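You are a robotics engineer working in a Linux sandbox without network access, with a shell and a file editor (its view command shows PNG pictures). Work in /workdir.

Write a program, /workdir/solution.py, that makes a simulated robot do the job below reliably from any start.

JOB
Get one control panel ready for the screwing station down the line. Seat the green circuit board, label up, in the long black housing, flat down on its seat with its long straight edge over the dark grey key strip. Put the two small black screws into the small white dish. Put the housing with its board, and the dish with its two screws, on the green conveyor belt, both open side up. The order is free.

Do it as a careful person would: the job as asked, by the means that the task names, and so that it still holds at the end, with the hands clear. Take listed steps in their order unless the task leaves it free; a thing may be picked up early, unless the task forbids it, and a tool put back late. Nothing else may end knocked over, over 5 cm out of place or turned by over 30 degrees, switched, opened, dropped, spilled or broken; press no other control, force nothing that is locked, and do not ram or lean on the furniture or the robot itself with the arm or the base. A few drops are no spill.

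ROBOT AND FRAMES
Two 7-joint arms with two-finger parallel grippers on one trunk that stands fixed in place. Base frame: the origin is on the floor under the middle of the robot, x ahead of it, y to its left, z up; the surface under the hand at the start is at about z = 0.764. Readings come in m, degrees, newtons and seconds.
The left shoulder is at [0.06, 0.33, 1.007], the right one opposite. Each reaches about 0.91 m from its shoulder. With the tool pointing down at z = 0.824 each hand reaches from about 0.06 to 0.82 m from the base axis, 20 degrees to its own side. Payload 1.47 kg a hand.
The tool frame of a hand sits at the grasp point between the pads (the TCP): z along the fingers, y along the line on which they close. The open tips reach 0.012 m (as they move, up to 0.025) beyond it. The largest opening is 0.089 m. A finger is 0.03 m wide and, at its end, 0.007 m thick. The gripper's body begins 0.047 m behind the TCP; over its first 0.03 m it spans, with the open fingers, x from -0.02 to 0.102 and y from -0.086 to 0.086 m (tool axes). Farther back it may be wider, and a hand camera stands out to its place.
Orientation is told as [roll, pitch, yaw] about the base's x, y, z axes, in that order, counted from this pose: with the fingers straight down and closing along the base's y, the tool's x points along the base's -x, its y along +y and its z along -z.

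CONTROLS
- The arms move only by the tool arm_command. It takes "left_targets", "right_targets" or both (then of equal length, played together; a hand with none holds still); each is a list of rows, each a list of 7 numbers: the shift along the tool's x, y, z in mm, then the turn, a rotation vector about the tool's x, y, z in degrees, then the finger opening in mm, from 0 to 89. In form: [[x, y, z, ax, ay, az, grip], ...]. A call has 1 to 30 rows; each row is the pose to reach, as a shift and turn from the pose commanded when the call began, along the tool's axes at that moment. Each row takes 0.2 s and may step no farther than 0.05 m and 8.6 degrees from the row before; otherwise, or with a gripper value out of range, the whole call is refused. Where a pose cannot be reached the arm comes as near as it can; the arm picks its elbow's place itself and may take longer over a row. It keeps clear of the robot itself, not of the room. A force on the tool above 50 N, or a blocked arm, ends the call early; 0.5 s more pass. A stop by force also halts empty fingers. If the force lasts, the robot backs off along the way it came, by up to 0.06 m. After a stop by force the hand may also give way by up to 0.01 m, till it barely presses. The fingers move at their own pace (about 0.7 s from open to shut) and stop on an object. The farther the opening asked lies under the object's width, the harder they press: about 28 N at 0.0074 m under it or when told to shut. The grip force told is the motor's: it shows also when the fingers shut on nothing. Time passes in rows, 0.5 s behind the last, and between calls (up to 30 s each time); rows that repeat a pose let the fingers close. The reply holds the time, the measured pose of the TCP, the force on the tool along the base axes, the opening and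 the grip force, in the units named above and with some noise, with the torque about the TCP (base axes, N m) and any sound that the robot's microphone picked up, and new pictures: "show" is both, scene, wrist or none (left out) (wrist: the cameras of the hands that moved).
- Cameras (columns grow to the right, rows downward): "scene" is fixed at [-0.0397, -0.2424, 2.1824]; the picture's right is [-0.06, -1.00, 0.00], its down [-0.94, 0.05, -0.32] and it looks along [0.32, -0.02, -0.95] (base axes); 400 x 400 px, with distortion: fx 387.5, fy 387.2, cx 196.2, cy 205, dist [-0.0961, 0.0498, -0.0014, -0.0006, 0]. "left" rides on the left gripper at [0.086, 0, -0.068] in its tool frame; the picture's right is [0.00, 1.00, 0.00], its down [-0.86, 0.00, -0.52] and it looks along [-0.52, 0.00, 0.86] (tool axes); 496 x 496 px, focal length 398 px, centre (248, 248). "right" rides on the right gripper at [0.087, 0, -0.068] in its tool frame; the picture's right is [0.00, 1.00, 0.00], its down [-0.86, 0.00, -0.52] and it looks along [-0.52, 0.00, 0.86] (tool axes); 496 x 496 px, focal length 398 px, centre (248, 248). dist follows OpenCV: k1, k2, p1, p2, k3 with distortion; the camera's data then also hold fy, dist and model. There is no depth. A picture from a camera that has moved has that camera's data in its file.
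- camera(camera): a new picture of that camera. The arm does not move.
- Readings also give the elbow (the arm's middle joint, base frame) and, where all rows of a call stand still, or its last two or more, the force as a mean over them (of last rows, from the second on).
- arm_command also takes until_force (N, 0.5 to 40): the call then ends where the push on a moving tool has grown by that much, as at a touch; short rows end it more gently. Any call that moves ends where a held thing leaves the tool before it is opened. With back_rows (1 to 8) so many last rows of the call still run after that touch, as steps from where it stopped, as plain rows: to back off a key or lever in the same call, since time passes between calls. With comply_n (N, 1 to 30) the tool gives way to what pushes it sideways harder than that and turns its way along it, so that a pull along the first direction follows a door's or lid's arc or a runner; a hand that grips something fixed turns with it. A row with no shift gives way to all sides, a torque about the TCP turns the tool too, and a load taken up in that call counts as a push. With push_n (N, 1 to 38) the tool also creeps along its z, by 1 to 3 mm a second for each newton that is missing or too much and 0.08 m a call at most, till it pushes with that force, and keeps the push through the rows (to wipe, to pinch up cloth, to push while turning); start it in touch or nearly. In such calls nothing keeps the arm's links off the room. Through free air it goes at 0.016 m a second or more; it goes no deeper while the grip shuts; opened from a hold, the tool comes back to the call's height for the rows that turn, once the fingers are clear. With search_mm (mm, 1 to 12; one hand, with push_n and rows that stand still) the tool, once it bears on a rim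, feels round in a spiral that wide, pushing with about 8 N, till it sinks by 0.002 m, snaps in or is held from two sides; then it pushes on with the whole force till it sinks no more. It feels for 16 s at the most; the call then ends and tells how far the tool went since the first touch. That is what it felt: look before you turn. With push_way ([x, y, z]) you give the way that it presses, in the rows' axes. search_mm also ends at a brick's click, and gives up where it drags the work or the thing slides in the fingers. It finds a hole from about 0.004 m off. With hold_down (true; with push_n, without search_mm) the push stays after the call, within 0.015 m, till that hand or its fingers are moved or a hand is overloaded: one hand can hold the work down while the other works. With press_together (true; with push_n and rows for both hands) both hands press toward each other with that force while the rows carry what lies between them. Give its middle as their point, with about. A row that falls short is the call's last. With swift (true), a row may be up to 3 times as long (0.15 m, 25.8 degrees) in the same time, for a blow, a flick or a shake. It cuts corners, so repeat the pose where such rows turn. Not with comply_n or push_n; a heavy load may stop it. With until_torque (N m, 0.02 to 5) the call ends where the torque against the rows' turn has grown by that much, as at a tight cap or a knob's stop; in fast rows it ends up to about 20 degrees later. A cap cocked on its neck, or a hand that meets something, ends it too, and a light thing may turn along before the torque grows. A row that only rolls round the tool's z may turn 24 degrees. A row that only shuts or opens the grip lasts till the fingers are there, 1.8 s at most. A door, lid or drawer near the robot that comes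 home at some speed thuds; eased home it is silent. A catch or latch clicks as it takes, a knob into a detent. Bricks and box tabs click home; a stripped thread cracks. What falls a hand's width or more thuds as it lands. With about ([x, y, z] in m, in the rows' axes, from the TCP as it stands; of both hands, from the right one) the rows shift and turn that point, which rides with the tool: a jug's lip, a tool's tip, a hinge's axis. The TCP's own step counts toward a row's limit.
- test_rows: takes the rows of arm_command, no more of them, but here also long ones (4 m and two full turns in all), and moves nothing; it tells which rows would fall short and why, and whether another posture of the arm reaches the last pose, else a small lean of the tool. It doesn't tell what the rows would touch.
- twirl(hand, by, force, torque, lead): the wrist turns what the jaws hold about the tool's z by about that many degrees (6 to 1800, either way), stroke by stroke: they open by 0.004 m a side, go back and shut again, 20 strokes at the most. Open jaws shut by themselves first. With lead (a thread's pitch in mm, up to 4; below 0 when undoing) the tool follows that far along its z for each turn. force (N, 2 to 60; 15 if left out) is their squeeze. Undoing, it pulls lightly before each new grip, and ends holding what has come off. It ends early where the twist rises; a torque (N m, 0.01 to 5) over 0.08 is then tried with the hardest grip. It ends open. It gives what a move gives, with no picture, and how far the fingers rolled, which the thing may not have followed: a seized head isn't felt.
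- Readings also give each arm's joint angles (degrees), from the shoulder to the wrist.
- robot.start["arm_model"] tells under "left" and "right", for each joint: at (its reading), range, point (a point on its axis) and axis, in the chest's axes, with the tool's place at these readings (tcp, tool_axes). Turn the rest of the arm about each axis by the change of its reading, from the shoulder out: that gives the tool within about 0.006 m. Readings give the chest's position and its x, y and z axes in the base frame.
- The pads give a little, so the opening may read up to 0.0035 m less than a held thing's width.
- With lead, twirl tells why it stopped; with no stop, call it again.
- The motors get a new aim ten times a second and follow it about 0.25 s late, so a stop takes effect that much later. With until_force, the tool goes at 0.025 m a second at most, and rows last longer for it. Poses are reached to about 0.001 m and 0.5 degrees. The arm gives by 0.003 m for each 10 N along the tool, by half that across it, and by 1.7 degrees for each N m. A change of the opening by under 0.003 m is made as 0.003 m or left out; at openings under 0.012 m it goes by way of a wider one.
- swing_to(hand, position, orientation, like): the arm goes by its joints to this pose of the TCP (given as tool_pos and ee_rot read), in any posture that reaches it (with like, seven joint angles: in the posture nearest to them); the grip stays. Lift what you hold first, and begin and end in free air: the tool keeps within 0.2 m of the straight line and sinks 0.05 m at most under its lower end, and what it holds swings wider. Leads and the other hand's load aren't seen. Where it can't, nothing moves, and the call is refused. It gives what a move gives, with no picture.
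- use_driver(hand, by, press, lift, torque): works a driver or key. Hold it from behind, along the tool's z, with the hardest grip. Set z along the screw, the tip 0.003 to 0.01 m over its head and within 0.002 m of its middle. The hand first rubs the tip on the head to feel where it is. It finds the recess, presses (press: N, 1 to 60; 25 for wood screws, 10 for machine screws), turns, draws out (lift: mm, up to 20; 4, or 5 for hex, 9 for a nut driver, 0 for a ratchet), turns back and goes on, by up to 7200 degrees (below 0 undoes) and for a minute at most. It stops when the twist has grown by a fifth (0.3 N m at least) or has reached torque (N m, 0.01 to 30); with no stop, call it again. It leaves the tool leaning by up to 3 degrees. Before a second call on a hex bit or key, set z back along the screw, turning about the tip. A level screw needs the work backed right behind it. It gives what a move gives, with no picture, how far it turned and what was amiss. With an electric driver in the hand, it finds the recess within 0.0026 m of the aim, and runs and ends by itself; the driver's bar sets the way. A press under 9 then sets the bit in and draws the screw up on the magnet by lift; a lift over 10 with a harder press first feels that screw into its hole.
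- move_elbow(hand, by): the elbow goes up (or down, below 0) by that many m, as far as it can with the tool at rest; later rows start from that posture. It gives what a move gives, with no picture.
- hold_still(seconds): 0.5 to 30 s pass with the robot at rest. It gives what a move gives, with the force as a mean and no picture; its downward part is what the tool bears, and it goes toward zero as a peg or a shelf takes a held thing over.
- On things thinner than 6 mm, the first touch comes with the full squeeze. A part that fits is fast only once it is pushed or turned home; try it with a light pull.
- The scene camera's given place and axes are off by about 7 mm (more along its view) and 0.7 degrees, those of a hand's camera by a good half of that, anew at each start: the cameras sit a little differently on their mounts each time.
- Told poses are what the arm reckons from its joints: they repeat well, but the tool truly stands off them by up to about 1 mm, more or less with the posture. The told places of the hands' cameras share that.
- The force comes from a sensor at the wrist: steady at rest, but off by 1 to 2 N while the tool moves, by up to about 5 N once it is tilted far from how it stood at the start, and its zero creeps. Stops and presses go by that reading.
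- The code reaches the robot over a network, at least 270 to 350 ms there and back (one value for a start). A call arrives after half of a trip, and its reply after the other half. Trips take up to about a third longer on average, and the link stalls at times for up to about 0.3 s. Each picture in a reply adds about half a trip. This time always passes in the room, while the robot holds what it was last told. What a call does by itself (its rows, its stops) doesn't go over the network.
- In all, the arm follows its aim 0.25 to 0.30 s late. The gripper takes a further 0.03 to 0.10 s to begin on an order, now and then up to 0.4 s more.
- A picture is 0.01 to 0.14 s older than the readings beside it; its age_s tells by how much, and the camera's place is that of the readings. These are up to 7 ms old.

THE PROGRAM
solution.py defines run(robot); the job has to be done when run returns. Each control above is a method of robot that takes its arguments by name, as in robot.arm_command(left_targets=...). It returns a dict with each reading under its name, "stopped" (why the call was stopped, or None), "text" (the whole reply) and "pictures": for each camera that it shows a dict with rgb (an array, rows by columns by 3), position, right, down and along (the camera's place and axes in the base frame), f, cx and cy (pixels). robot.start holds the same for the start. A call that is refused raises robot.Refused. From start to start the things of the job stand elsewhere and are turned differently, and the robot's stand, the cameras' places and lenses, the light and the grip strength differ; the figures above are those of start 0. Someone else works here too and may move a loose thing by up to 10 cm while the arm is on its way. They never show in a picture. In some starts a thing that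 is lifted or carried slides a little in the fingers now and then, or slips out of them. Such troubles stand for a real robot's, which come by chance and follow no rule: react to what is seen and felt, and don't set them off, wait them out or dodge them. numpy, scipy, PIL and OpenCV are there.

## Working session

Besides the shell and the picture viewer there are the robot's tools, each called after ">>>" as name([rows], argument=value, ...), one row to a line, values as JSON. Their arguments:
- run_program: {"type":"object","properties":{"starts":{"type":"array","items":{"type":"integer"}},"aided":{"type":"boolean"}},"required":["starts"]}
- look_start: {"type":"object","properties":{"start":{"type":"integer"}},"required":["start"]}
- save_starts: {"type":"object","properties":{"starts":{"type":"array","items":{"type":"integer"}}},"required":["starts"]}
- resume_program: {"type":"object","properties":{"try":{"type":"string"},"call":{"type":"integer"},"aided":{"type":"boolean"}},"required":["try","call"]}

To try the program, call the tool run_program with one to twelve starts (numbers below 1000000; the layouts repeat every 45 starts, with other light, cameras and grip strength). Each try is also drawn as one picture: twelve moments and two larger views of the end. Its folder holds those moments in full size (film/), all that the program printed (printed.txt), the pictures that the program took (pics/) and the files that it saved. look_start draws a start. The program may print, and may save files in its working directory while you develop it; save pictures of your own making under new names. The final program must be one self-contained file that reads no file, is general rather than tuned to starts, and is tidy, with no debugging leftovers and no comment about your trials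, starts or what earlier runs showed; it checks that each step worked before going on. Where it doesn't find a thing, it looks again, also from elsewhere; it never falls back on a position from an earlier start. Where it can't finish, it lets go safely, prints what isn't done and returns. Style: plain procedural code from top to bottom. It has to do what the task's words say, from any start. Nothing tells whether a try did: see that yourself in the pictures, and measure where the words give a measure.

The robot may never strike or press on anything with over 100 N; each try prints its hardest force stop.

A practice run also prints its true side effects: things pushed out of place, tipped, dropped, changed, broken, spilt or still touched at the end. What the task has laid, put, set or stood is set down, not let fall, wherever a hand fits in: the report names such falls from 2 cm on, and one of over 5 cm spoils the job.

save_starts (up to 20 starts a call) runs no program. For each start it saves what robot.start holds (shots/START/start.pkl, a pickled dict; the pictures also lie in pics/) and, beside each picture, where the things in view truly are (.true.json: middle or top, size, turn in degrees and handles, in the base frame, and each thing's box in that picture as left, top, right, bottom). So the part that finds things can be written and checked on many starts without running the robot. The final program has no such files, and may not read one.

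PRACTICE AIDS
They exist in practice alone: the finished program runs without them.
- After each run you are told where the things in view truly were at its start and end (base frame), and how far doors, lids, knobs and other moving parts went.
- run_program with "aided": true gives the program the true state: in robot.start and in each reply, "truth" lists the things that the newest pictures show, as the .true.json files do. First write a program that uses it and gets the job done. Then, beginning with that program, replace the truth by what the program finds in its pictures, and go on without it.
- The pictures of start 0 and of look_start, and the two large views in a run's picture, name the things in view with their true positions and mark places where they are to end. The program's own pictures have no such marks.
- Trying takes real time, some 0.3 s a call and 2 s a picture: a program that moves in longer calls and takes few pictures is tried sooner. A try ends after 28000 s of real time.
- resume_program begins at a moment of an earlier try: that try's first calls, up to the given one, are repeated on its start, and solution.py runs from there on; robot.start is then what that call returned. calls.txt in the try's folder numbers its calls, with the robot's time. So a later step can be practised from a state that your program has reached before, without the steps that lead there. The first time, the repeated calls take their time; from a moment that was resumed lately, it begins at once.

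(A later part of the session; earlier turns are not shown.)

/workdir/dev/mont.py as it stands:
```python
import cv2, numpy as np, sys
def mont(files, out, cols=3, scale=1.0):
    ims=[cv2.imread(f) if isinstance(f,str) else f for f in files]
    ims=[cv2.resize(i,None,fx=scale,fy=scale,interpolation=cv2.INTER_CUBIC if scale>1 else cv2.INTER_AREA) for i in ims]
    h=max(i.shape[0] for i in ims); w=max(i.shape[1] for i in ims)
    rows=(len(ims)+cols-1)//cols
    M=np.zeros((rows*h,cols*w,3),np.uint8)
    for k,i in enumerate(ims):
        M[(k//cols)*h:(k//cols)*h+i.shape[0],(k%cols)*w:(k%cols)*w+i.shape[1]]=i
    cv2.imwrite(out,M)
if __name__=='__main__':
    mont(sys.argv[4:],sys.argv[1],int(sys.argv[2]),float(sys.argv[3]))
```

```bash
cd /workdir; python3 dev/mont.py view/c.png 4 0.75 shots/{1,2,3,4,5,6,7,8,9,10,11,12}/pics/000_right.png; python3 - <<'E'
import pickle,json,numpy as np
for s in range(45):
    st=pickle.load(open(f'shots/{s}/start.pkl','rb'))
    p=st['pictures']
    T=json.load(open(f'shots/{s}/pics/000_scene.true.json'))['things']
    H=[t for t in T if t['name']=='panel housing'][0]; S=[t for t in T if t['name']=='board seat'][0]; K=[t for t in T if t['name']=='silicone key strip'][0]
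    print(s,st['left_tool_pos'],st['left_ee_rot'],st['right_tool_pos'],st['right_ee_rot'],p['scene']['position'],p['scene']['f'],p['left']['f'],p['left']['rgb'].shape[0],'dist' in p['left'],H['centre'],H['yaw'],np.round(np.array(S['top'])-H['centre'],3),np.round(np.array(K['centre'])-H['centre'],3))
E
```

```text
0 [0.4623, -0.0107, 1.0277] [0.0, 0.0, 0.0] [0.398, -0.5019, 1.0924] [0.1, 0.1, 0.0] [-0.0397 -0.2424  2.1824] 387.5 397.6 496 False [0.419, -0.249, 0.775] -90.0 [ 0.002  0.001 -0.003] [ 0.021  0.    -0.008]
1 [0.389, -0.0438, 1.0683] [0.0, 0.0, 0.0] [0.3269, -0.4278, 1.0128] [0.0, 0.0, 0.0] [ 0.5945 -0.3325  1.8549] 307.7 397.6 496 False [0.419, -0.249, 0.775] -90.0 [ 0.002  0.001 -0.003] [ 0.021  0.    -0.008]
2 [0.3891, -0.0438, 1.0668] [0.0, 0.0, 0.0] [0.3471, -0.3936, 0.9931] [0.0, 0.0, 0.0] [ 0.7242 -0.2285  1.9064] 283.3 397.6 496 False [0.369, -0.249, 0.775] -90.0 [ 0.002  0.001 -0.003] [ 0.021  0.    -0.008]
3 [0.46, -0.0426, 1.0111] [0.1, 0.0, -0.2] [0.3205, -0.4489, 1.0616] [-0.1, -0.1, 0.0] [ 0.2404 -0.4228  1.8666] 288.9 397.6 496 False [0.419, -0.249, 0.775] -90.0 [ 0.002  0.001 -0.003] [ 0.021  0.    -0.008]
4 [0.3854, -0.0692, 1.0835] [0.0, 0.0, 0.0] [0.4471, -0.4726, 1.0081] [0.0, 0.0, 0.0] [ 0.4132 -0.389   1.8425] 333.5 397.6 496 False [0.369, -0.249, 0.775] -90.0 [ 0.002  0.001 -0.003] [ 0.021  0.    -0.008]
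5 [0.4625, -0.0053, 1.0502] [0.0, 0.0, -0.1] [0.3691, -0.5407, 1.0993] [0.0, 0.0, 0.0] [ 0.6616 -0.1443  1.8004] 402.8 397.6 496 False [0.469, -0.249, 0.775] -90.0 [ 0.002  0.001 -0.003] [ 0.021  0.    -0.008]
6 [0.4597, -0.0481, 1.0047] [0.0, 0.0, -0.1] [0.4358, -0.4704, 0.9972] [0.0, -0.1, 0.0] [ 0.4822 -0.472   1.883 ] 273.3 397.6 496 False [0.469, -0.299, 0.775] -90.0 [ 0.002  0.001 -0.003] [ 0.021  0.    -0.008]
7 [0.4624, -0.02, 1.0819] [0.1, 0.0, -0.1] [0.4131, -0.4901, 1.0533] [-0.1, -0.1, 0.1] [ 0.466  -0.4975  1.8502] 319.8 397.6 496 False [0.419, -0.249, 0.775] -90.0 [ 0.002  0.001 -0.003] [ 0.021  0.    -0.008]
8 [0.4624, -0.0111, 1.0623] [0.0, 0.0, 0.0] [0.3769, -0.5274, 1.0191] [0.0, 0.0, 0.0] [ 0.5524 -0.4819  1.8548] 355.5 397.6 496 False [0.419, -0.249, 0.775] -90.0 [ 0.002  0.001 -0.003] [ 0.021  0.    -0.008]
9 [0.3902, -0.037, 1.0663] [-0.1, -0.1, 0.0] [0.3995, -0.5307, 1.0472] [0.0, 0.0, -0.2] [ 0.7364 -0.2973  1.8823] 290.6 397.6 496 False [0.469, -0.249, 0.775] -90.0 [ 0.002  0.001 -0.003] [ 0.021  0.    -0.008]
10 [0.4546, -0.0864, 0.9893] [0.0, 0.0, 0.0] [0.3491, -0.5034, 1.0987] [0.2, 0.1, -0.1] [ 0.7029 -0.213   1.8167] 295.7 397.6 496 False [0.419, -0.249, 0.775] -90.0 [ 0.002  0.001 -0.003] [ 0.021  0.    -0.008]
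11 [0.3892, -0.0443, 1.0585] [0.1, 0.0, -0.1] [0.4196, -0.4787, 1.0875] [0.0, 0.0, 0.0] [ 0.3473 -0.3821  1.9071] 281.9 397.6 496 False [0.419, -0.249, 0.775] -90.0 [ 0.002  0.001 -0.003] [ 0.021  0.    -0.008]
12 [0.4612, -0.0447, 1.01] [-0.1, 0.0, 0.1] [0.3451, -0.5195, 1.0169] [0.0, 0.1, 0.0] [ 0.7388 -0.371   1.8625] 300.5 397.6 496 False [0.419, -0.249, 0.775] -90.0 [ 0.002  0.001 -0.003] [ 0.021  0.    -0.008]
13 [0.3882, -0.0529, 1.099] [0.0, 0.0, 0.0] [0.3784, -0.5269, 1.099] [0.0, 0.0, 0.0] [ 0.4973 -0.4853  1.8642] 364.4 397.6 496 False [0.369, -0.249, 0.775] -90.0 [ 0.002  0.001 -0.003] [ 0.021  0.    -0.008]
14 [0.3885, -0.0445, 1.0488] [0.0, 0.0, -0.1] [0.4564, -0.4771, 1.0851] [0.0, 0.0, 0.0] [ 0.738  -0.2222  1.7848] 319.7 397.6 496 False [0.369, -0.249, 0.775] -90.0 [ 0.002  0.001 -0.003] [ 0.021  0.    -0.008]
15 [0.4592, -0.0568, 0.9999] [0.0, 0.0, 0.0] [0.3476, -0.4577, 1.0989] [0.0, 0.0, 0.0] [ 0.4467 -0.5802  1.8162] 306.8 397.6 496 False [0.419, -0.249, 0.775] -90.0 [ 0.002  0.001 -0.003] [ 0.021  0.    -0.008]
16 [0.3902, -0.0322, 1.0993] [0.0, 0.0, 0.0] [0.4163, -0.4876, 1.028] [0.0, 0.0, -0.1] [ 0.6684 -0.152   1.8787] 283.1 397.6 496 False [0.469, -0.249, 0.775] -90.0 [ 0.002  0.001 -0.003] [ 0.021  0.    -0.008]
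17 [0.3898, -0.0363, 1.0992] [0.0, 0.0, 0.0] [0.434, -0.4908, 1.0776] [0.0, 0.0, -0.1] [ 0.8284 -0.5505  1.8096] 329.1 397.6 496 False [0.469, -0.299, 0.775] -90.0 [ 0.002  0.001 -0.003] [ 0.021  0.    -0.008]
18 [0.3896, -0.0418, 1.091] [0.0, 0.0, 0.2] [0.4496, -0.4565, 0.9892] [0.0, 0.0, 0.1] [ 0.5371 -0.4656  1.8722] 405.8 397.6 496 False [0.469, -0.249, 0.775] -90.0 [ 0.002  0.001 -0.003] [ 0.021  0.    -0.008]
19 [0.5054, -0.0145, 1.0079] [0.0, 0.0, 0.0] [0.4076, -0.5198, 1.0736] [0.0, 0.0, 0.0] [ 0.6634 -0.3718  1.8444] 315.2 397.6 496 False [0.369, -0.249, 0.775] -90.0 [ 0.002  0.001 -0.003] [ 0.021  0.    -0.008]
20 [0.4624, -0.0142, 1.008] [0.0, 0.0, 0.0] [0.3645, -0.4384, 1.0904] [0.0, 0.0, 0.0] [ 0.7914 -0.5839  1.7844] 349.9 397.6 496 False [0.469, -0.299, 0.775] -90.0 [ 0.002  0.001 -0.003] [ 0.118  0.516 -0.007]
21 [0.3894, -0.0335, 1.0688] [0.0, 0.0, -0.1] [0.4272, -0.478, 1.0194] [0.0, 0.0, 0.0] [ 0.6917 -0.2716  1.918 ] 279.4 397.6 496 False [0.419, -0.299, 0.775] -90.0 [ 0.002  0.001 -0.003] [ 0.021  0.    -0.008]
22 [0.4625, -0.0202, 1.0891] [-0.1, 0.0, 0.0] [0.4192, -0.4349, 1.082] [0.0, 0.0, 0.0] [ 0.2301 -0.1974  1.7978] 337.5 397.6 496 False [0.419, -0.249, 0.775] -90.0 [ 0.002  0.001 -0.003] [ 0.021  0.    -0.008]
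23 [0.3897, -0.0435, 1.0986] [0.1, -0.1, -0.1] [0.3518, -0.4904, 1.0113] [0.1, 0.0, -0.1] [ 0.4394 -0.4035  1.9333] 280.4 397.6 496 False [0.419, -0.249, 0.775] -90.0 [ 0.002  0.001 -0.003] [ 0.021  0.    -0.008]
24 [0.3907, -0.0244, 1.0993] [0.0, 0.0, 0.0] [0.4062, -0.4957, 1.0665] [0.1, 0.0, -0.2] [ 0.7301 -0.3022  1.8501] 304.4 397.6 496 False [0.469, -0.249, 0.775] -90.0 [ 0.002  0.001 -0.003] [ 0.021  0.    -0.008]
25 [0.3898, -0.036, 1.0829] [0.0, 0.0, 0.0] [0.4401, -0.4761, 1.0131] [0.0, 0.0, 0.0] [ 0.4722 -0.4793  1.8601] 308.3 397.6 496 False [0.419, -0.249, 0.775] -90.0 [ 0.002  0.001 -0.003] [ 0.021  0.    -0.008]
26 [0.4595, -0.0547, 1.006] [0.0, 0.1, 0.0] [0.3688, -0.5162, 1.0989] [0.0, 0.0, 0.0] [ 0.7057 -0.3005  1.8519] 312.0 397.6 496 False [0.419, -0.249, 0.775] -90.0 [ 0.002  0.001 -0.003] [ 0.021  0.    -0.008]
27 [0.4625, 0.0027, 1.0074] [0.0, 0.0, 0.0] [0.4011, -0.4119, 1.0898] [-0.1, 0.1, 0.3] [ 0.7362 -0.3318  1.846 ] 304.1 397.6 496 False [0.469, -0.249, 0.775] -90.0 [ 0.002  0.001 -0.003] [ 0.021  0.    -0.008]
28 [0.4541, -0.088, 1.0208] [0.0, 0.1, 0.0] [0.3714, -0.4602, 1.0991] [0.0, 0.0, 0.0] [ 0.2744 -0.3865  1.8905] 279.7 397.6 496 False [0.369, -0.299, 0.775] -90.0 [ 0.002  0.001 -0.003] [ 0.021  0.    -0.008]
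29 [0.4627, -0.0064, 1.0684] [0.0, 0.0, 0.1] [0.4309, -0.4287, 1.041] [0.0, -0.1, 0.1] [ 0.3097 -0.279   1.9331] 354.3 397.6 496 False [0.419, -0.249, 0.775] -90.0 [ 0.002  0.001 -0.003] [ 0.021  0.    -0.008]
30 [0.4622, -0.0175, 1.034] [0.0, 0.0, 0.0] [0.4281, -0.4773, 1.0594] [-0.1, -0.1, 0.0] [ 0.9948 -0.1984  2.1844] 402.9 397.6 496 False [0.469, -0.249, 0.775] -90.0 [ 0.002  0.001 -0.003] [ 0.021  0.    -0.008]
31 [0.4628, -0.0026, 1.0257] [0.0, 0.0, 0.0] [0.432, -0.4734, 1.0554] [0.0, 0.0, 0.0] [ 0.3584 -0.2283  1.8474] 275.9 397.6 496 False [0.419, -0.249, 0.775] -90.0 [ 0.002  0.001 -0.003] [ 0.021  0.    -0.008]
32 [0.5028, -0.014, 1.0247] [-0.1, 0.0, 0.1] [0.4196, -0.4844, 1.0188] [0.0, 0.0, 0.0] [ 0.7718 -0.3081  1.8087] 360.2 397.6 496 False [0.469, -0.299, 0.775] -90.0 [ 0.002  0.001 -0.003] [ 0.021  0.    -0.008]
33 [0.4629, -0.0124, 1.0598] [-0.1, 0.0, -0.1] [0.4168, -0.4872, 1.0117] [0.0, 0.0, -0.1] [ 0.5825 -0.2005  1.905 ] 379.9 397.6 496 False [0.469, -0.249, 0.775] -90.0 [ 0.002  0.001 -0.003] [ 0.021  0.    -0.008]
34 [0.4586, -0.0609, 1.0008] [0.0, 0.0, 0.0] [0.3864, -0.4982, 1.0989] [0.0, 0.0, 0.0] [ 0.2922 -0.2908  1.8878] 284.0 397.6 496 False [0.419, -0.249, 0.775] -90.0 [ 0.002  0.001 -0.003] [ 0.021  0.    -0.008]
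35 [0.4628, -0.0041, 1.0937] [0.0, 0.0, -0.1] [0.4359, -0.4712, 1.072] [0.0, 0.0, 0.0] [ 0.7662 -0.2263  1.8588] 282.8 397.6 496 False [0.469, -0.299, 0.775] -90.0 [ 0.002  0.001 -0.003] [ 0.021  0.    -0.008]
36 [0.3901, -0.0346, 1.0794] [0.0, 0.0, 0.0] [0.402, -0.5277, 1.0993] [-0.1, 0.0, -0.2] [ 0.6983 -0.4669  1.8436] 345.9 397.6 496 False [0.369, -0.299, 0.775] -90.0 [ 0.002  0.001 -0.003] [ 0.021  0.    -0.008]
37 [0.4615, -0.0381, 0.9915] [0.0, 0.0, 0.0] [0.3519, -0.519, 1.099] [0.0, 0.0, -0.1] [ 0.7604 -0.3865  1.8705] 289.9 397.6 496 False [0.369, -0.249, 0.775] -90.0 [ 0.002  0.001 -0.003] [ 0.021  0.    -0.008]
38 [0.4627, -0.0051, 1.0462] [0.0, 0.0, 0.0] [0.37, -0.4579, 1.0988] [0.0, 0.1, -0.1] [ 0.6092 -0.361   1.8269] 319.8 397.6 496 False [0.419, -0.249, 0.775] -90.0 [ 0.002  0.001 -0.003] [ 0.021  0.    -0.008]
39 [0.4621, -0.0225, 1.0331] [0.0, 0.0, 0.0] [0.388, -0.5102, 1.0636] [0.0, 0.0, 0.0] [ 0.3842 -0.4512  1.9288] 278.7 397.6 496 False [0.369, -0.299, 0.775] -90.0 [ 0.002  0.001 -0.003] [ 0.118  0.516 -0.007]
40 [0.39, -0.0372, 1.088] [0.0, 0.0, 0.1] [0.2875, -0.3997, 1.0529] [-0.1, -0.1, -0.1] [ 0.7528 -0.3827  1.8801] 313.1 397.6 496 False [0.469, -0.249, 0.775] -90.0 [ 0.002  0.001 -0.003] [ 0.021  0.    -0.008]
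41 [0.4581, -0.0649, 0.9947] [0.0, 0.0, 0.0] [0.4405, -0.4656, 1.0045] [0.0, 0.0, 0.0] [ 0.1788 -0.2829  1.8694] 298.3 397.6 496 False [0.369, -0.249, 0.775] -90.0 [ 0.002  0.001 -0.003] [ 0.021  0.    -0.008]
42 [0.4622, -0.0167, 1.0921] [-0.1, -0.1, 0.0] [0.3885, -0.5337, 1.0653] [0.0, -0.1, -0.1] [ 0.694  -0.1263  1.842 ] 478.4 397.6 496 False [0.469, -0.249, 0.775] -90.0 [ 0.002  0.001 -0.003] [ 0.021  0.    -0.008]
43 [0.4611, 0.0448, 0.9986] [-0.1, 0.0, 0.0] [0.4497, -0.4572, 1.0343] [0.0, -0.1, -0.1] [ 0.5878 -0.3138  1.8933] 304.0 397.6 496 False [0.469, -0.249, 0.775] -90.0 [ 0.002  0.001 -0.003] [ 0.021  0.    -0.008]
44 [0.5281, 0.0212, 0.9907] [0.1, -0.1, 0.0] [0.4052, -0.3667, 1.0986] [0.2, 0.1, 0.1] [ 0.7931 -0.3942  1.8713] 289.5 397.6 496 False [0.519, -0.249, 0.775] -90.0 [ 0.002  0.001 -0.003] [ 0.118  0.516 -0.007]
```

View /workdir/view/c.png

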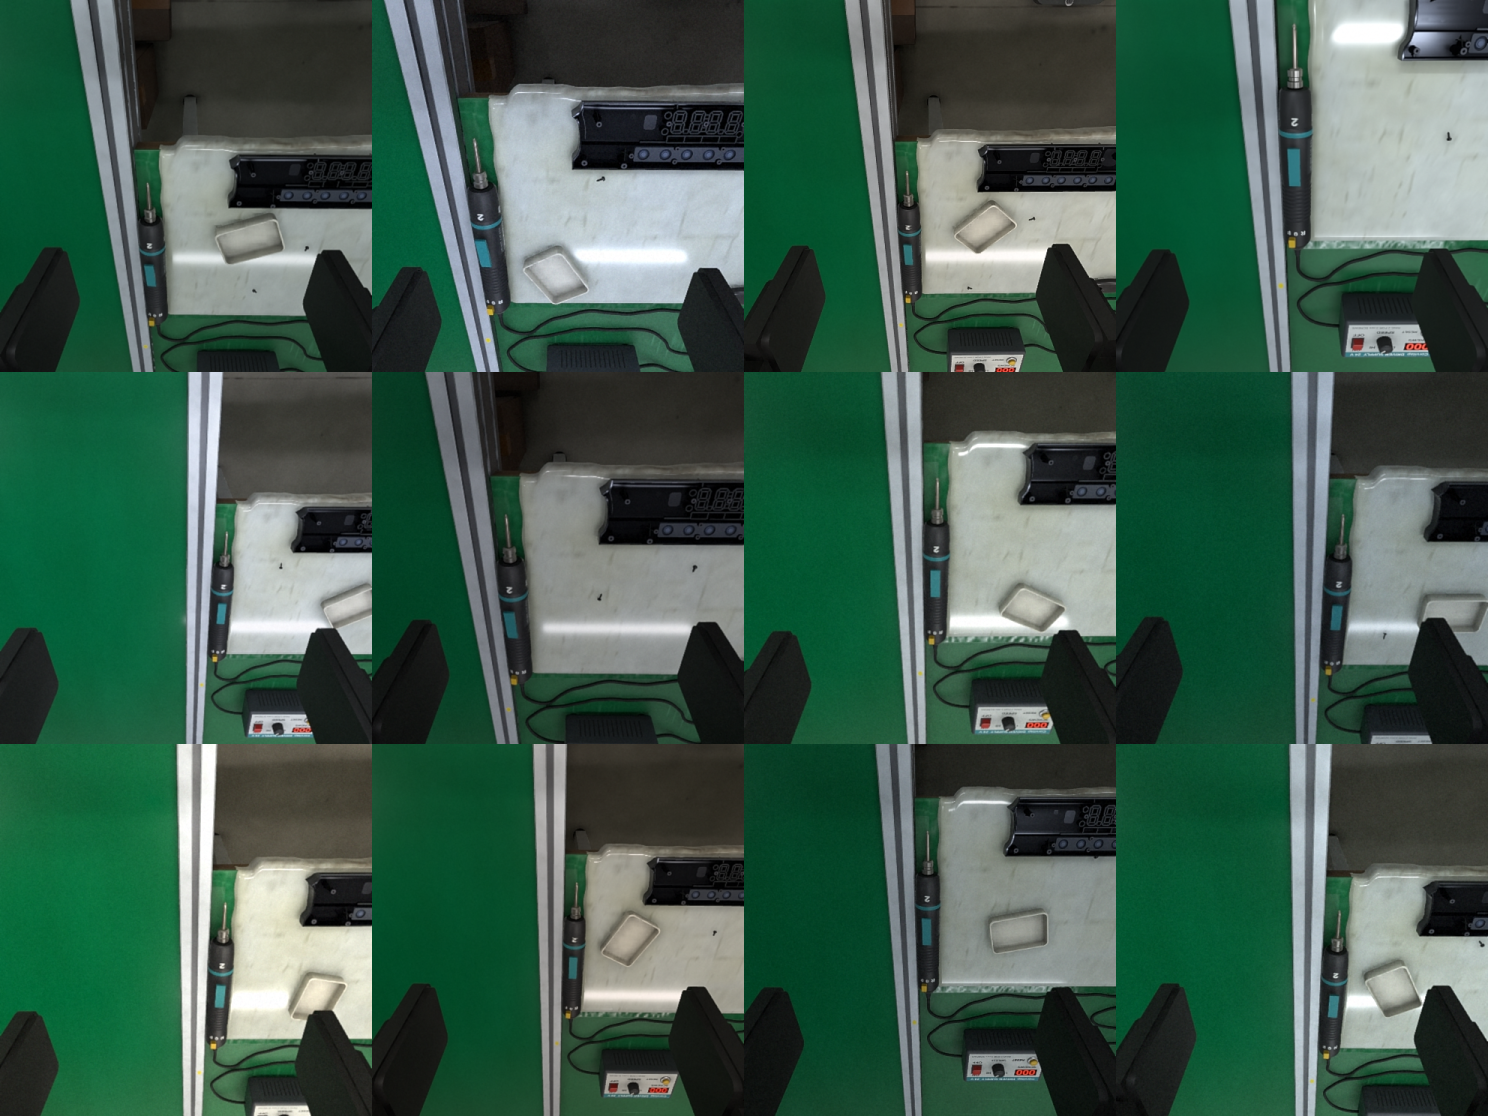

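```bash
cd /workdir; cat > dev/lib0.py <<'E'
import numpy as np, cv2, pickle
from scipy.spatial.transform import Rotation as Rot
R0=np.diag([-1.,1.,-1.])
S={}
def rpy(r,p,y): return Rot.from_euler('xyz',[r,p,y],degrees=True).as_matrix()@R0
def to_rpy(R): return Rot.from_matrix(R@R0.T).as_euler('xyz',degrees=True)
def init(robot):
    S['robot']=robot; S['r']=robot.start; S['grip']={'left':89,'right':89}; S['log']=[]
def pose(h):
    r=S['r']; return np.array(r[h+'_tool_pos']), rpy(*r[h+'_ee_rot'])
def note(r):
    S['r']=r
    return r
def move(h,p,R=None,grip=None,step=0.04,turn=7.5,hold=0,**kw):
    robot=S['robot']
    if grip is not None: S['grip'][h]=grip
    g=S['grip'][h]
    while True:
        p0,Ra=pose(h)
        if R is None: R=Ra
        d=Ra.T@(np.array(p)-p0); w=np.degrees(Rot.from_matrix(Ra.T@R).as_rotvec())
        n=int(max(1,np.ceil(np.linalg.norm(d)/step),np.ceil(np.linalg.norm(w)/turn)))
        m=min(n,30-hold)
        rows=[[*(d*1000*k/n),*(w*k/n),g] for k in range(1,m+1)]
        if m==n: rows+= [rows[-1]]*hold
        rows=[[float(v) for v in r] for r in rows]
        r=note(robot.arm_command(**{h+'_targets':rows},**kw))
        if m==n or r['stopped']: return r
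def snap(h,tag=''):
    r=S['robot'].camera(camera=h)
    pic=r['pictures'][h]
    S['log'].append((tag,h,pic,{k:v for k,v in r.items() if k!='pictures'},pose(h) if h!='scene' else None))
    return pic
def dump(): pickle.dump(S['log'],open('log.pkl','wb'))
CAM=np.array([0.086,0,-0.068]); ALONG=np.array([-0.517,0,0.856])
def look_pose(target,dist,az,tilt):
    # camera looks at target from dist; tilt from vertical (0 = straight down), az = heading
    R=rpy(0,31.1-tilt,az)
    c=np.array(target)-R@ALONG*dist
    return c-R@CAM,R
def truth(r,name):
    return [t for t in r['truth'] if t['name']==name and 'centre' in t]
E
cat > dev/e1.py <<'E'
def run(robot):
    init(robot)
    print(robot.start.keys())
    print(robot.start['truth'])
    H=np.array(truth(robot.start,'panel housing')[0]['centre'])
    B=np.array(truth(robot.start,'circuit board')[0]['centre'])
    D=np.array(truth(robot.start,'screw dish')[0]['centre'])
    move('left',[0.42,0.25,1.05],rpy(0,0,0))
    for (dy,dist,az,tilt) in [(0,0.26,0,0),(-0.06,0.19,0,0),(0.0,0.19,0,0),(0.06,0.19,0,0),(0,0.2,0,31),(0,0.22,0,-15),(0,0.22,0,50),(0,0.22,90,45),(0,0.22,90,0),(0,0.24,135,45),(0,0.22,170,45)]:
        p,R=look_pose(H+[0,dy,0],dist,az,tilt)
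        r=move('right',p,R,hold=1)
        print(dy,dist,az,tilt,p.round(3),r['right_tool_pos'],r['right_ee_rot'],r['right_joint angles'],r['stopped'])
        snap('right')
    print(r['text'])
    move('right',[0.4,-0.45,1.0],rpy(0,0,60))
    move('right',[0.4,-0.45,1.0],rpy(0,0,0))
    for (T,dist,az,tilt) in [(B,0.2,0,0),(B,0.2,-37,0),(B,0.2,0,55),(B,0.2,-60,55),(B,0.2,-120,55),(D,0.19,-30,0),(D,0.19,-30,45),([0.394,-0.05,0.762],0.18,0,31)]:
        p,R=look_pose(T,dist,az,tilt)
        r=move('left',p,R,hold=1)
        print(dist,az,tilt,p.round(3),r['left_tool_pos'],r['left_ee_rot'],r['left_joint angles'],r['stopped'])
        snap('left')
    dump()
E
cat dev/lib0.py dev/e1.py > solution.py; python3 - <<'E'
import sys; sys.path.insert(0,'/workdir/dev')
from lib0 import *
for a in [(0.19,0,0),(0.2,0,31),(0.22,0,-15),(0.22,0,50),(0.2,0,55),(0.18,0,31)]:
    p,R=look_pose([0,0,0],*a); print(a,p.round(3),(R@ALONG).round(2),(p+R@CAM).round(3))
E
```

```text
(0.19, 0, 0) [0.038 0.    0.087] [ 0.  0. -1.] [-0.    0.    0.19]
(0.2, 0, 31) [-0.017  0.     0.103] [ 0.52  0.   -0.86] [-0.103  0.     0.171]
(0.22, 0, -15) [0.067 0.    0.103] [-0.26  0.   -0.97] [0.057 0.    0.213]
(0.22, 0, 50) [-0.065  0.     0.105] [ 0.77  0.   -0.64] [-0.169  0.     0.141]
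(0.2, 0, 55) [-0.058  0.     0.087] [ 0.82  0.   -0.57] [-0.164  0.     0.115]
(0.18, 0, 31) [-0.007  0.     0.086] [ 0.52  0.   -0.86] [-0.093  0.     0.154]
```

>>> run_program(starts=[0], aided=true)

```text
start 0: the program ran to its end; ended at 63 s after 41 calls; force stops 0; side effects: none; picture: runs/004_start0/film.png
truly, at the start (base frame, m): circuit board middle [0.426, 0.106, 0.765], turned -37.0 degrees; board seat top [0.421, -0.248, 0.772], turned -90.0 degrees; small black screw middle [0.394, -0.05, 0.762], turned -177.0 degrees; screw dish top [0.537, -0.048, 0.762], turned 100.0 degrees; small black screw middle [0.534, -0.23, 0.762], turned 147.0 degrees; panel housing middle [0.419, -0.249, 0.775], turned -90.0 degrees; conveyor belt middle [0.285, -0.786, 0.728], turned -90.0 degrees; screw dish middle [0.537, -0.048, 0.769], turned 100.0 degrees; broad dust brush middle [0.661, -0.04, 0.768], turned 92.0 degrees; screwdriver bit middle [0.466, -0.478, 0.771], turned to -0.0 degrees (shut 0.0, open 360.0); torque ring middle [0.499, -0.478, 0.771], turned to -0.0 degrees (shut -90.0, open 90.0); screwdriver trigger middle [0.558, -0.48, 0.795], turned to -0.0 degrees (shut 0.0, open 9.0); silicone key strip middle [0.44, -0.249, 0.767], turned -90.0 degrees; electric screwdriver middle [0.593, -0.478, 0.771], turned -90.0 degrees; silicone key strip middle [0.537, 0.267, 0.768], turned -2.0 degrees; silicone key strip middle [0.543, 0.289, 0.768], turned -1.0 degrees
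truly, at the end (base frame, m): circuit board middle [0.426, 0.106, 0.765], turned -37.0 degrees; small black screw middle [0.394, -0.05, 0.762], turned -177.0 degrees; screw dish top [0.537, -0.048, 0.762], turned 100.0 degrees; small black screw middle [0.534, -0.23, 0.762], turned 147.0 degrees; panel housing middle [0.419, -0.249, 0.775], turned -90.0 degrees; conveyor belt middle [0.285, -0.786, 0.728], turned -90.0 degrees; screw dish middle [0.537, -0.048, 0.769], turned 100.0 degrees; silicone key strip middle [0.44, -0.249, 0.767], turned -90.0 degrees; screwdriver bit middle [0.466, -0.478, 0.771], turned to -0.0 degrees (shut 0.0, open 360.0); torque ring middle [0.499, -0.478, 0.771], turned to -0.0 degrees (shut -90.0, open 90.0); screwdriver trigger middle [0.558, -0.48, 0.795], turned to -0.0 degrees (shut 0.0, open 9.0); broad dust brush middle [0.661, -0.04, 0.768], turned 92.0 degrees; electric screwdriver middle [0.593, -0.478, 0.771], turned -90.0 degrees; direction switch middle [0.665, -0.484, 0.791], slid to 0.005 (shut -0.005, open 0.005); silicone key strip middle [0.537, 0.267, 0.768], turned -2.0 degrees; lot card middle [0.416, 0.3, 0.761], turned -90.0 degrees
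truly, parts that move: screwdriver bit turns from 0 (shut) to 360 (open) degrees: -0 at the start, -0 to -0 on the way, -0 at the end; torque ring turns from -90 (shut) to 90 (open) degrees: -0 at the start, -0 to -0 on the way, -0 at the end; screwdriver trigger turns from 0 (shut) to 9 (open) degrees: -0 at the start, -0 to -0 on the way, -0 at the end; direction switch slides from -5 (shut) to 5 (open) mm: 5 at the start, 5 to 5 on the way, 5 at the end
54.1, 120.7, 79.9, 33.3, 116.0, 161.9] None
0 0.22 0 50 [ 0.354 -0.249  0.88 ] [0.3539, -0.2492, 0.8796] [0.2, -18.9, -0.3] [-31.4, -63.9, 58.6, 167.6, 62.4, 53.3, 156.2] None
0 0.22 90 45 [ 0.419 -0.305  0.885] [0.4189, -0.3045, 0.8852] [0.0, -13.8, 90.1] [-44.8, -17.9, 40.9, 145.2, 31.8, 54.5, 64.3] None
0 0.22 90 0 [ 0.419 -0.211  0.892] [0.419, -0.2105, 0.8924] [0.1, 31.1, 89.9] [-61.4, -33.0, 88.4, 131.4, 5.2, 63.3, 110.0] None
0 0.24 135 45 [ 0.468 -0.298  0.899] [0.4686, -0.2986, 0.8995] [-0.3, -13.9, 135.0] [-51.2, 1.1, 50.8, 126.7, 10.3, 62.7, 39.1] None
0 0.22 170 45 [ 0.474 -0.259  0.885] [0.4746, -0.258, 0.8847] [0.2, -14.0, 170.4] [-46.2, 11.8, 56.4, 121.2, -5.7, 65.6, 23.3] None
time: 32.7
left_tool_pos: [0.4202, 0.2502, 1.0499]
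left_ee_rot: [0.0, 0.0, 0.0]
left_wrist_force: [-0.1, -0.1, -0.1]
left_wrist_torque: [0.01, -0.02, 0.0]
left_width: 0.0888
left_finger_force: 0.1
left_joint angles: [12.3, -21.5, 0.1, 124.6, 0.0, 76.9, -167.6]
left_elbow: [0.0031, 0.3419, 1.2988]
right_tool_pos: [0.4746, -0.258, 0.8847]
right_ee_rot: [0.2, -14.0, 170.4]
right_wrist_force: [-0.1, -0.2, 0.1]
right_wrist_torque: [0.06, -0.01, -0.02]
right_width: 0.0888
right_finger_force: 0.1
right_joint angles: [-46.2, 11.8, 56.4, 121.2, -5.7, 65.6, 23.3]
right_elbow: [0.1531, -0.364, 1.2879]
right joints allow a turn about the tool's z of: [150.0, -240.0]
chest position: [-0.0001, 0.0002, 1.007]
chest axes: [[1.0, 0.0, 0.0], [0.0, 1.0, 0.0], [0.0, 0.0, 1.0]]
0.2 0 0 [0.464 0.106 0.862] [0.4643, 0.1058, 0.8624] [0.1, 31.2, 0.0] [17.8, 28.4, 6.4, 96.2, 9.1, 84.5, -159.1] None
0.2 -37 0 [0.457 0.083 0.862] [0.4571, 0.083, 0.8625] [-0.1, 31.0, -37.2] [13.9, 33.8, 24.4, 90.3, -12.7, 90.2, -175.4] None
0.2 0 55 [0.368 0.106 0.852] [0.3677, 0.1058, 0.8523] [0.1, -23.9, 0.0] [5.3, -17.5, 36.1, 160.2, -19.6, 16.8, -120.2] None
0.2 -60 55 [0.397 0.156 0.852] [0.3972, 0.1559, 0.8519] [-0.1, -24.2, -59.8] [91.0, -49.9, -80.7, 156.3, -65.9, 33.2, -175.5] None
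0.2 -120 55 [0.455 0.156 0.852] [0.404, 0.156, 0.852] [0.0, -24.2, -66.8] [100.5, -100.3, -80.9, 151.5, -89.0, 79.3, -175.3] None
0.19 -30 0 [ 0.57  -0.067  0.856] [0.5261, -0.0082, 0.8542] [-3.3, 16.9, -40.6] [175.3, -76.8, -91.7, 69.5, -66.6, 106.9, -153.4] None
0.19 -30 45 [ 0.507 -0.031  0.858] [0.5075, -0.0314, 0.8583] [-0.2, -13.7, -30.0] [154.3, -75.9, -87.2, 109.2, -86.8, 79.8, -125.3] None
0.18 0 31 [ 0.387 -0.05   0.848] [0.3866, -0.0497, 0.8479] [0.1, -0.3, 0.0] [160.7, -73.8, -86.4, 113.5, -74.0, 86.9, -85.7] None
```

```bash
cd /workdir; ls runs/004_start0 runs/004_start0/pics; cat runs/004_start0/printed.txt | cut -c1-300 | head -20; cat runs/004_start0/calls.txt | cut -c1-150 | head -10
```

```text
runs/004_start0:
calls.txt
film
film.png
log.pkl
pics
printed.txt
solution.py

runs/004_start0/pics:
000_left.json
000_left.png
000_right.json
000_right.png
000_scene.json
000_scene.png
004_right.json
004_right.png
006_right.json
006_right.png
008_right.json
008_right.png
011_right.json
011_right.png
013_right.json
013_right.png
016_right.json
016_right.png
018_right.json
018_right.png
021_right.json
021_right.png
023_right.json
023_right.png
026_right.json
026_right.png
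028_right.json
028_right.png
034_left.json
034_left.png
036_left.json
036_left.png
039_left.json
039_left.png
041_left.json
041_left.png
044_left.json
044_left.png
046_left.json
046_left.png
049_left.json
049_left.png
051_left.json
051_left.png
dict_keys(['stopped', 'text', 'time', 'left_tool_pos', 'left_ee_rot', 'left_wrist_force', 'left_wrist_torque', 'left_width', 'left_finger_force', 'left_joint angles', 'left_elbow', 'right_tool_pos', 'right_ee_rot', 'right_wrist_force', 'right_wrist_torque', 'right_width', 'right_finger_force', 'righ
[{'name': 'circuit board', 'centre': [0.426, 0.106, 0.765], 'size': [0.148, 0.059, 0.011], 'yaw': -37.0, 'tilt': 0, 'foot_top_z': [0.76, 0.771]}, {'name': 'board seat', 'top': [0.421, -0.248, 0.772], 'size': [0.15, 0.062], 'yaw': -90.0}, {'name': 'small black screw', 'centre': [0.394, -0.05, 0.762],
0 0.26 0 0 [ 0.457 -0.249  0.932] [0.4573, -0.2489, 0.9312] [-0.2, 31.2, -0.3] [-113.3, -35.7, 107.7, 101.3, 27.9, 100.6, 165.3] None
-0.06 0.19 0 0 [ 0.457 -0.309  0.862] [0.4571, -0.3093, 0.8634] [-0.1, 31.0, 0.4] [-120.2, -40.5, 111.1, 108.2, 29.4, 90.8, 156.4] None
0.0 0.19 0 0 [ 0.457 -0.249  0.862] [0.4581, -0.2487, 0.8622] [0.2, 30.9, 0.0] [-115.9, -40.4, 112.9, 106.5, 32.5, 92.3, 162.8] None
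0.06 0.19 0 0 [ 0.457 -0.189  0.862] [0.4578, -0.1888, 0.8626] [-0.2, 31.4, -0.2] [-113.1, -41.5, 115.5, 102.5, 35.4, 94.6, 169.3] None
0 0.2 0 31 [ 0.402 -0.249  0.878] [0.4022, -0.2493, 0.8781] [0.3, 0.2, -0.3] [-60.6, -44.7, 69.3, 145.0, 47.3, 64.3, 156.3] None
0 0.22 0 -15 [ 0.486 -0.249  0.878] [0.4859, -0.2484, 0.8789] [-0.3, 45.8, 0.2] [-134.0, -54.1, 120.7, 79.9, 33.3, 116.0, 161.9] None
0 0.22 0 50 [ 0.354 -0.249  0.88 ] [0.3539, -0.2492, 0.8796] [0.2, -18.9, -0.3] [-31.4, -63.9, 58.6, 167.6, 62.4, 53.3, 156.2] None
0 0.22 90 45 [ 0.419 -0.305  0.885] [0.4189, -0.3045, 0.8852] [0.0, -13.8, 90.1] [-44.8, -17.9, 40.9, 145.2, 31.8, 54.5, 64.3] None
0 0.22 90 0 [ 0.419 -0.211  0.892] [0.419, -0.2105, 0.8924] [0.1, 31.1, 89.9] [-61.4, -33.0, 88.4, 131.4, 5.2, 63.3, 110.0] None
0 0.24 135 45 [ 0.468 -0.298  0.899] [0.4686, -0.2986, 0.8995] [-0.3, -13.9, 135.0] [-51.2, 1.1, 50.8, 126.7, 10.3, 62.7, 39.1] None
0 0.22 170 45 [ 0.474 -0.259  0.885] [0.4746, -0.258, 0.8847] [0.2, -14.0, 170.4] [-46.2, 11.8, 56.4, 121.2, -5.7, 65.6, 23.3] None
time: 32.7
left_tool_pos: [0.4202, 0.2502, 1.0499]
left_ee_rot: [0.0, 0.0, 0.0]
left_wrist_force: [-0.1, -0.1, -0.1]
left_wrist_torque: [0.01, -0.02, 0.0]
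left_width: 0.0888
left_finger_force: 0.1
1 2.1 s arm_command
2 5.2 s arm_command
3 5.5 s camera
4 7.2 s arm_command
5 7.6 s camera
6 9.2 s arm_command
7 9.5 s camera
8 11.1 s arm_command
9 11.4 s camera
10 13.8 s arm_command
```

```bash
cd /workdir; P=runs/004_start0/pics; python3 dev/mont.py view/a.png 2 1.6 $P/{004,006,008,011}_right.png;  python3 dev/mont.py view/b.png 2 1.6 $P/{013,016,018,021}_right.png; python3 dev/mont.py view/c.png 2 1.6 $P/{023,026,028}_right.png $P/034_left.png;  python3 dev/mont.py view/d.png 2 1.6 $P/{039,041,049,051}_left.png
```

```text
(no output)
```

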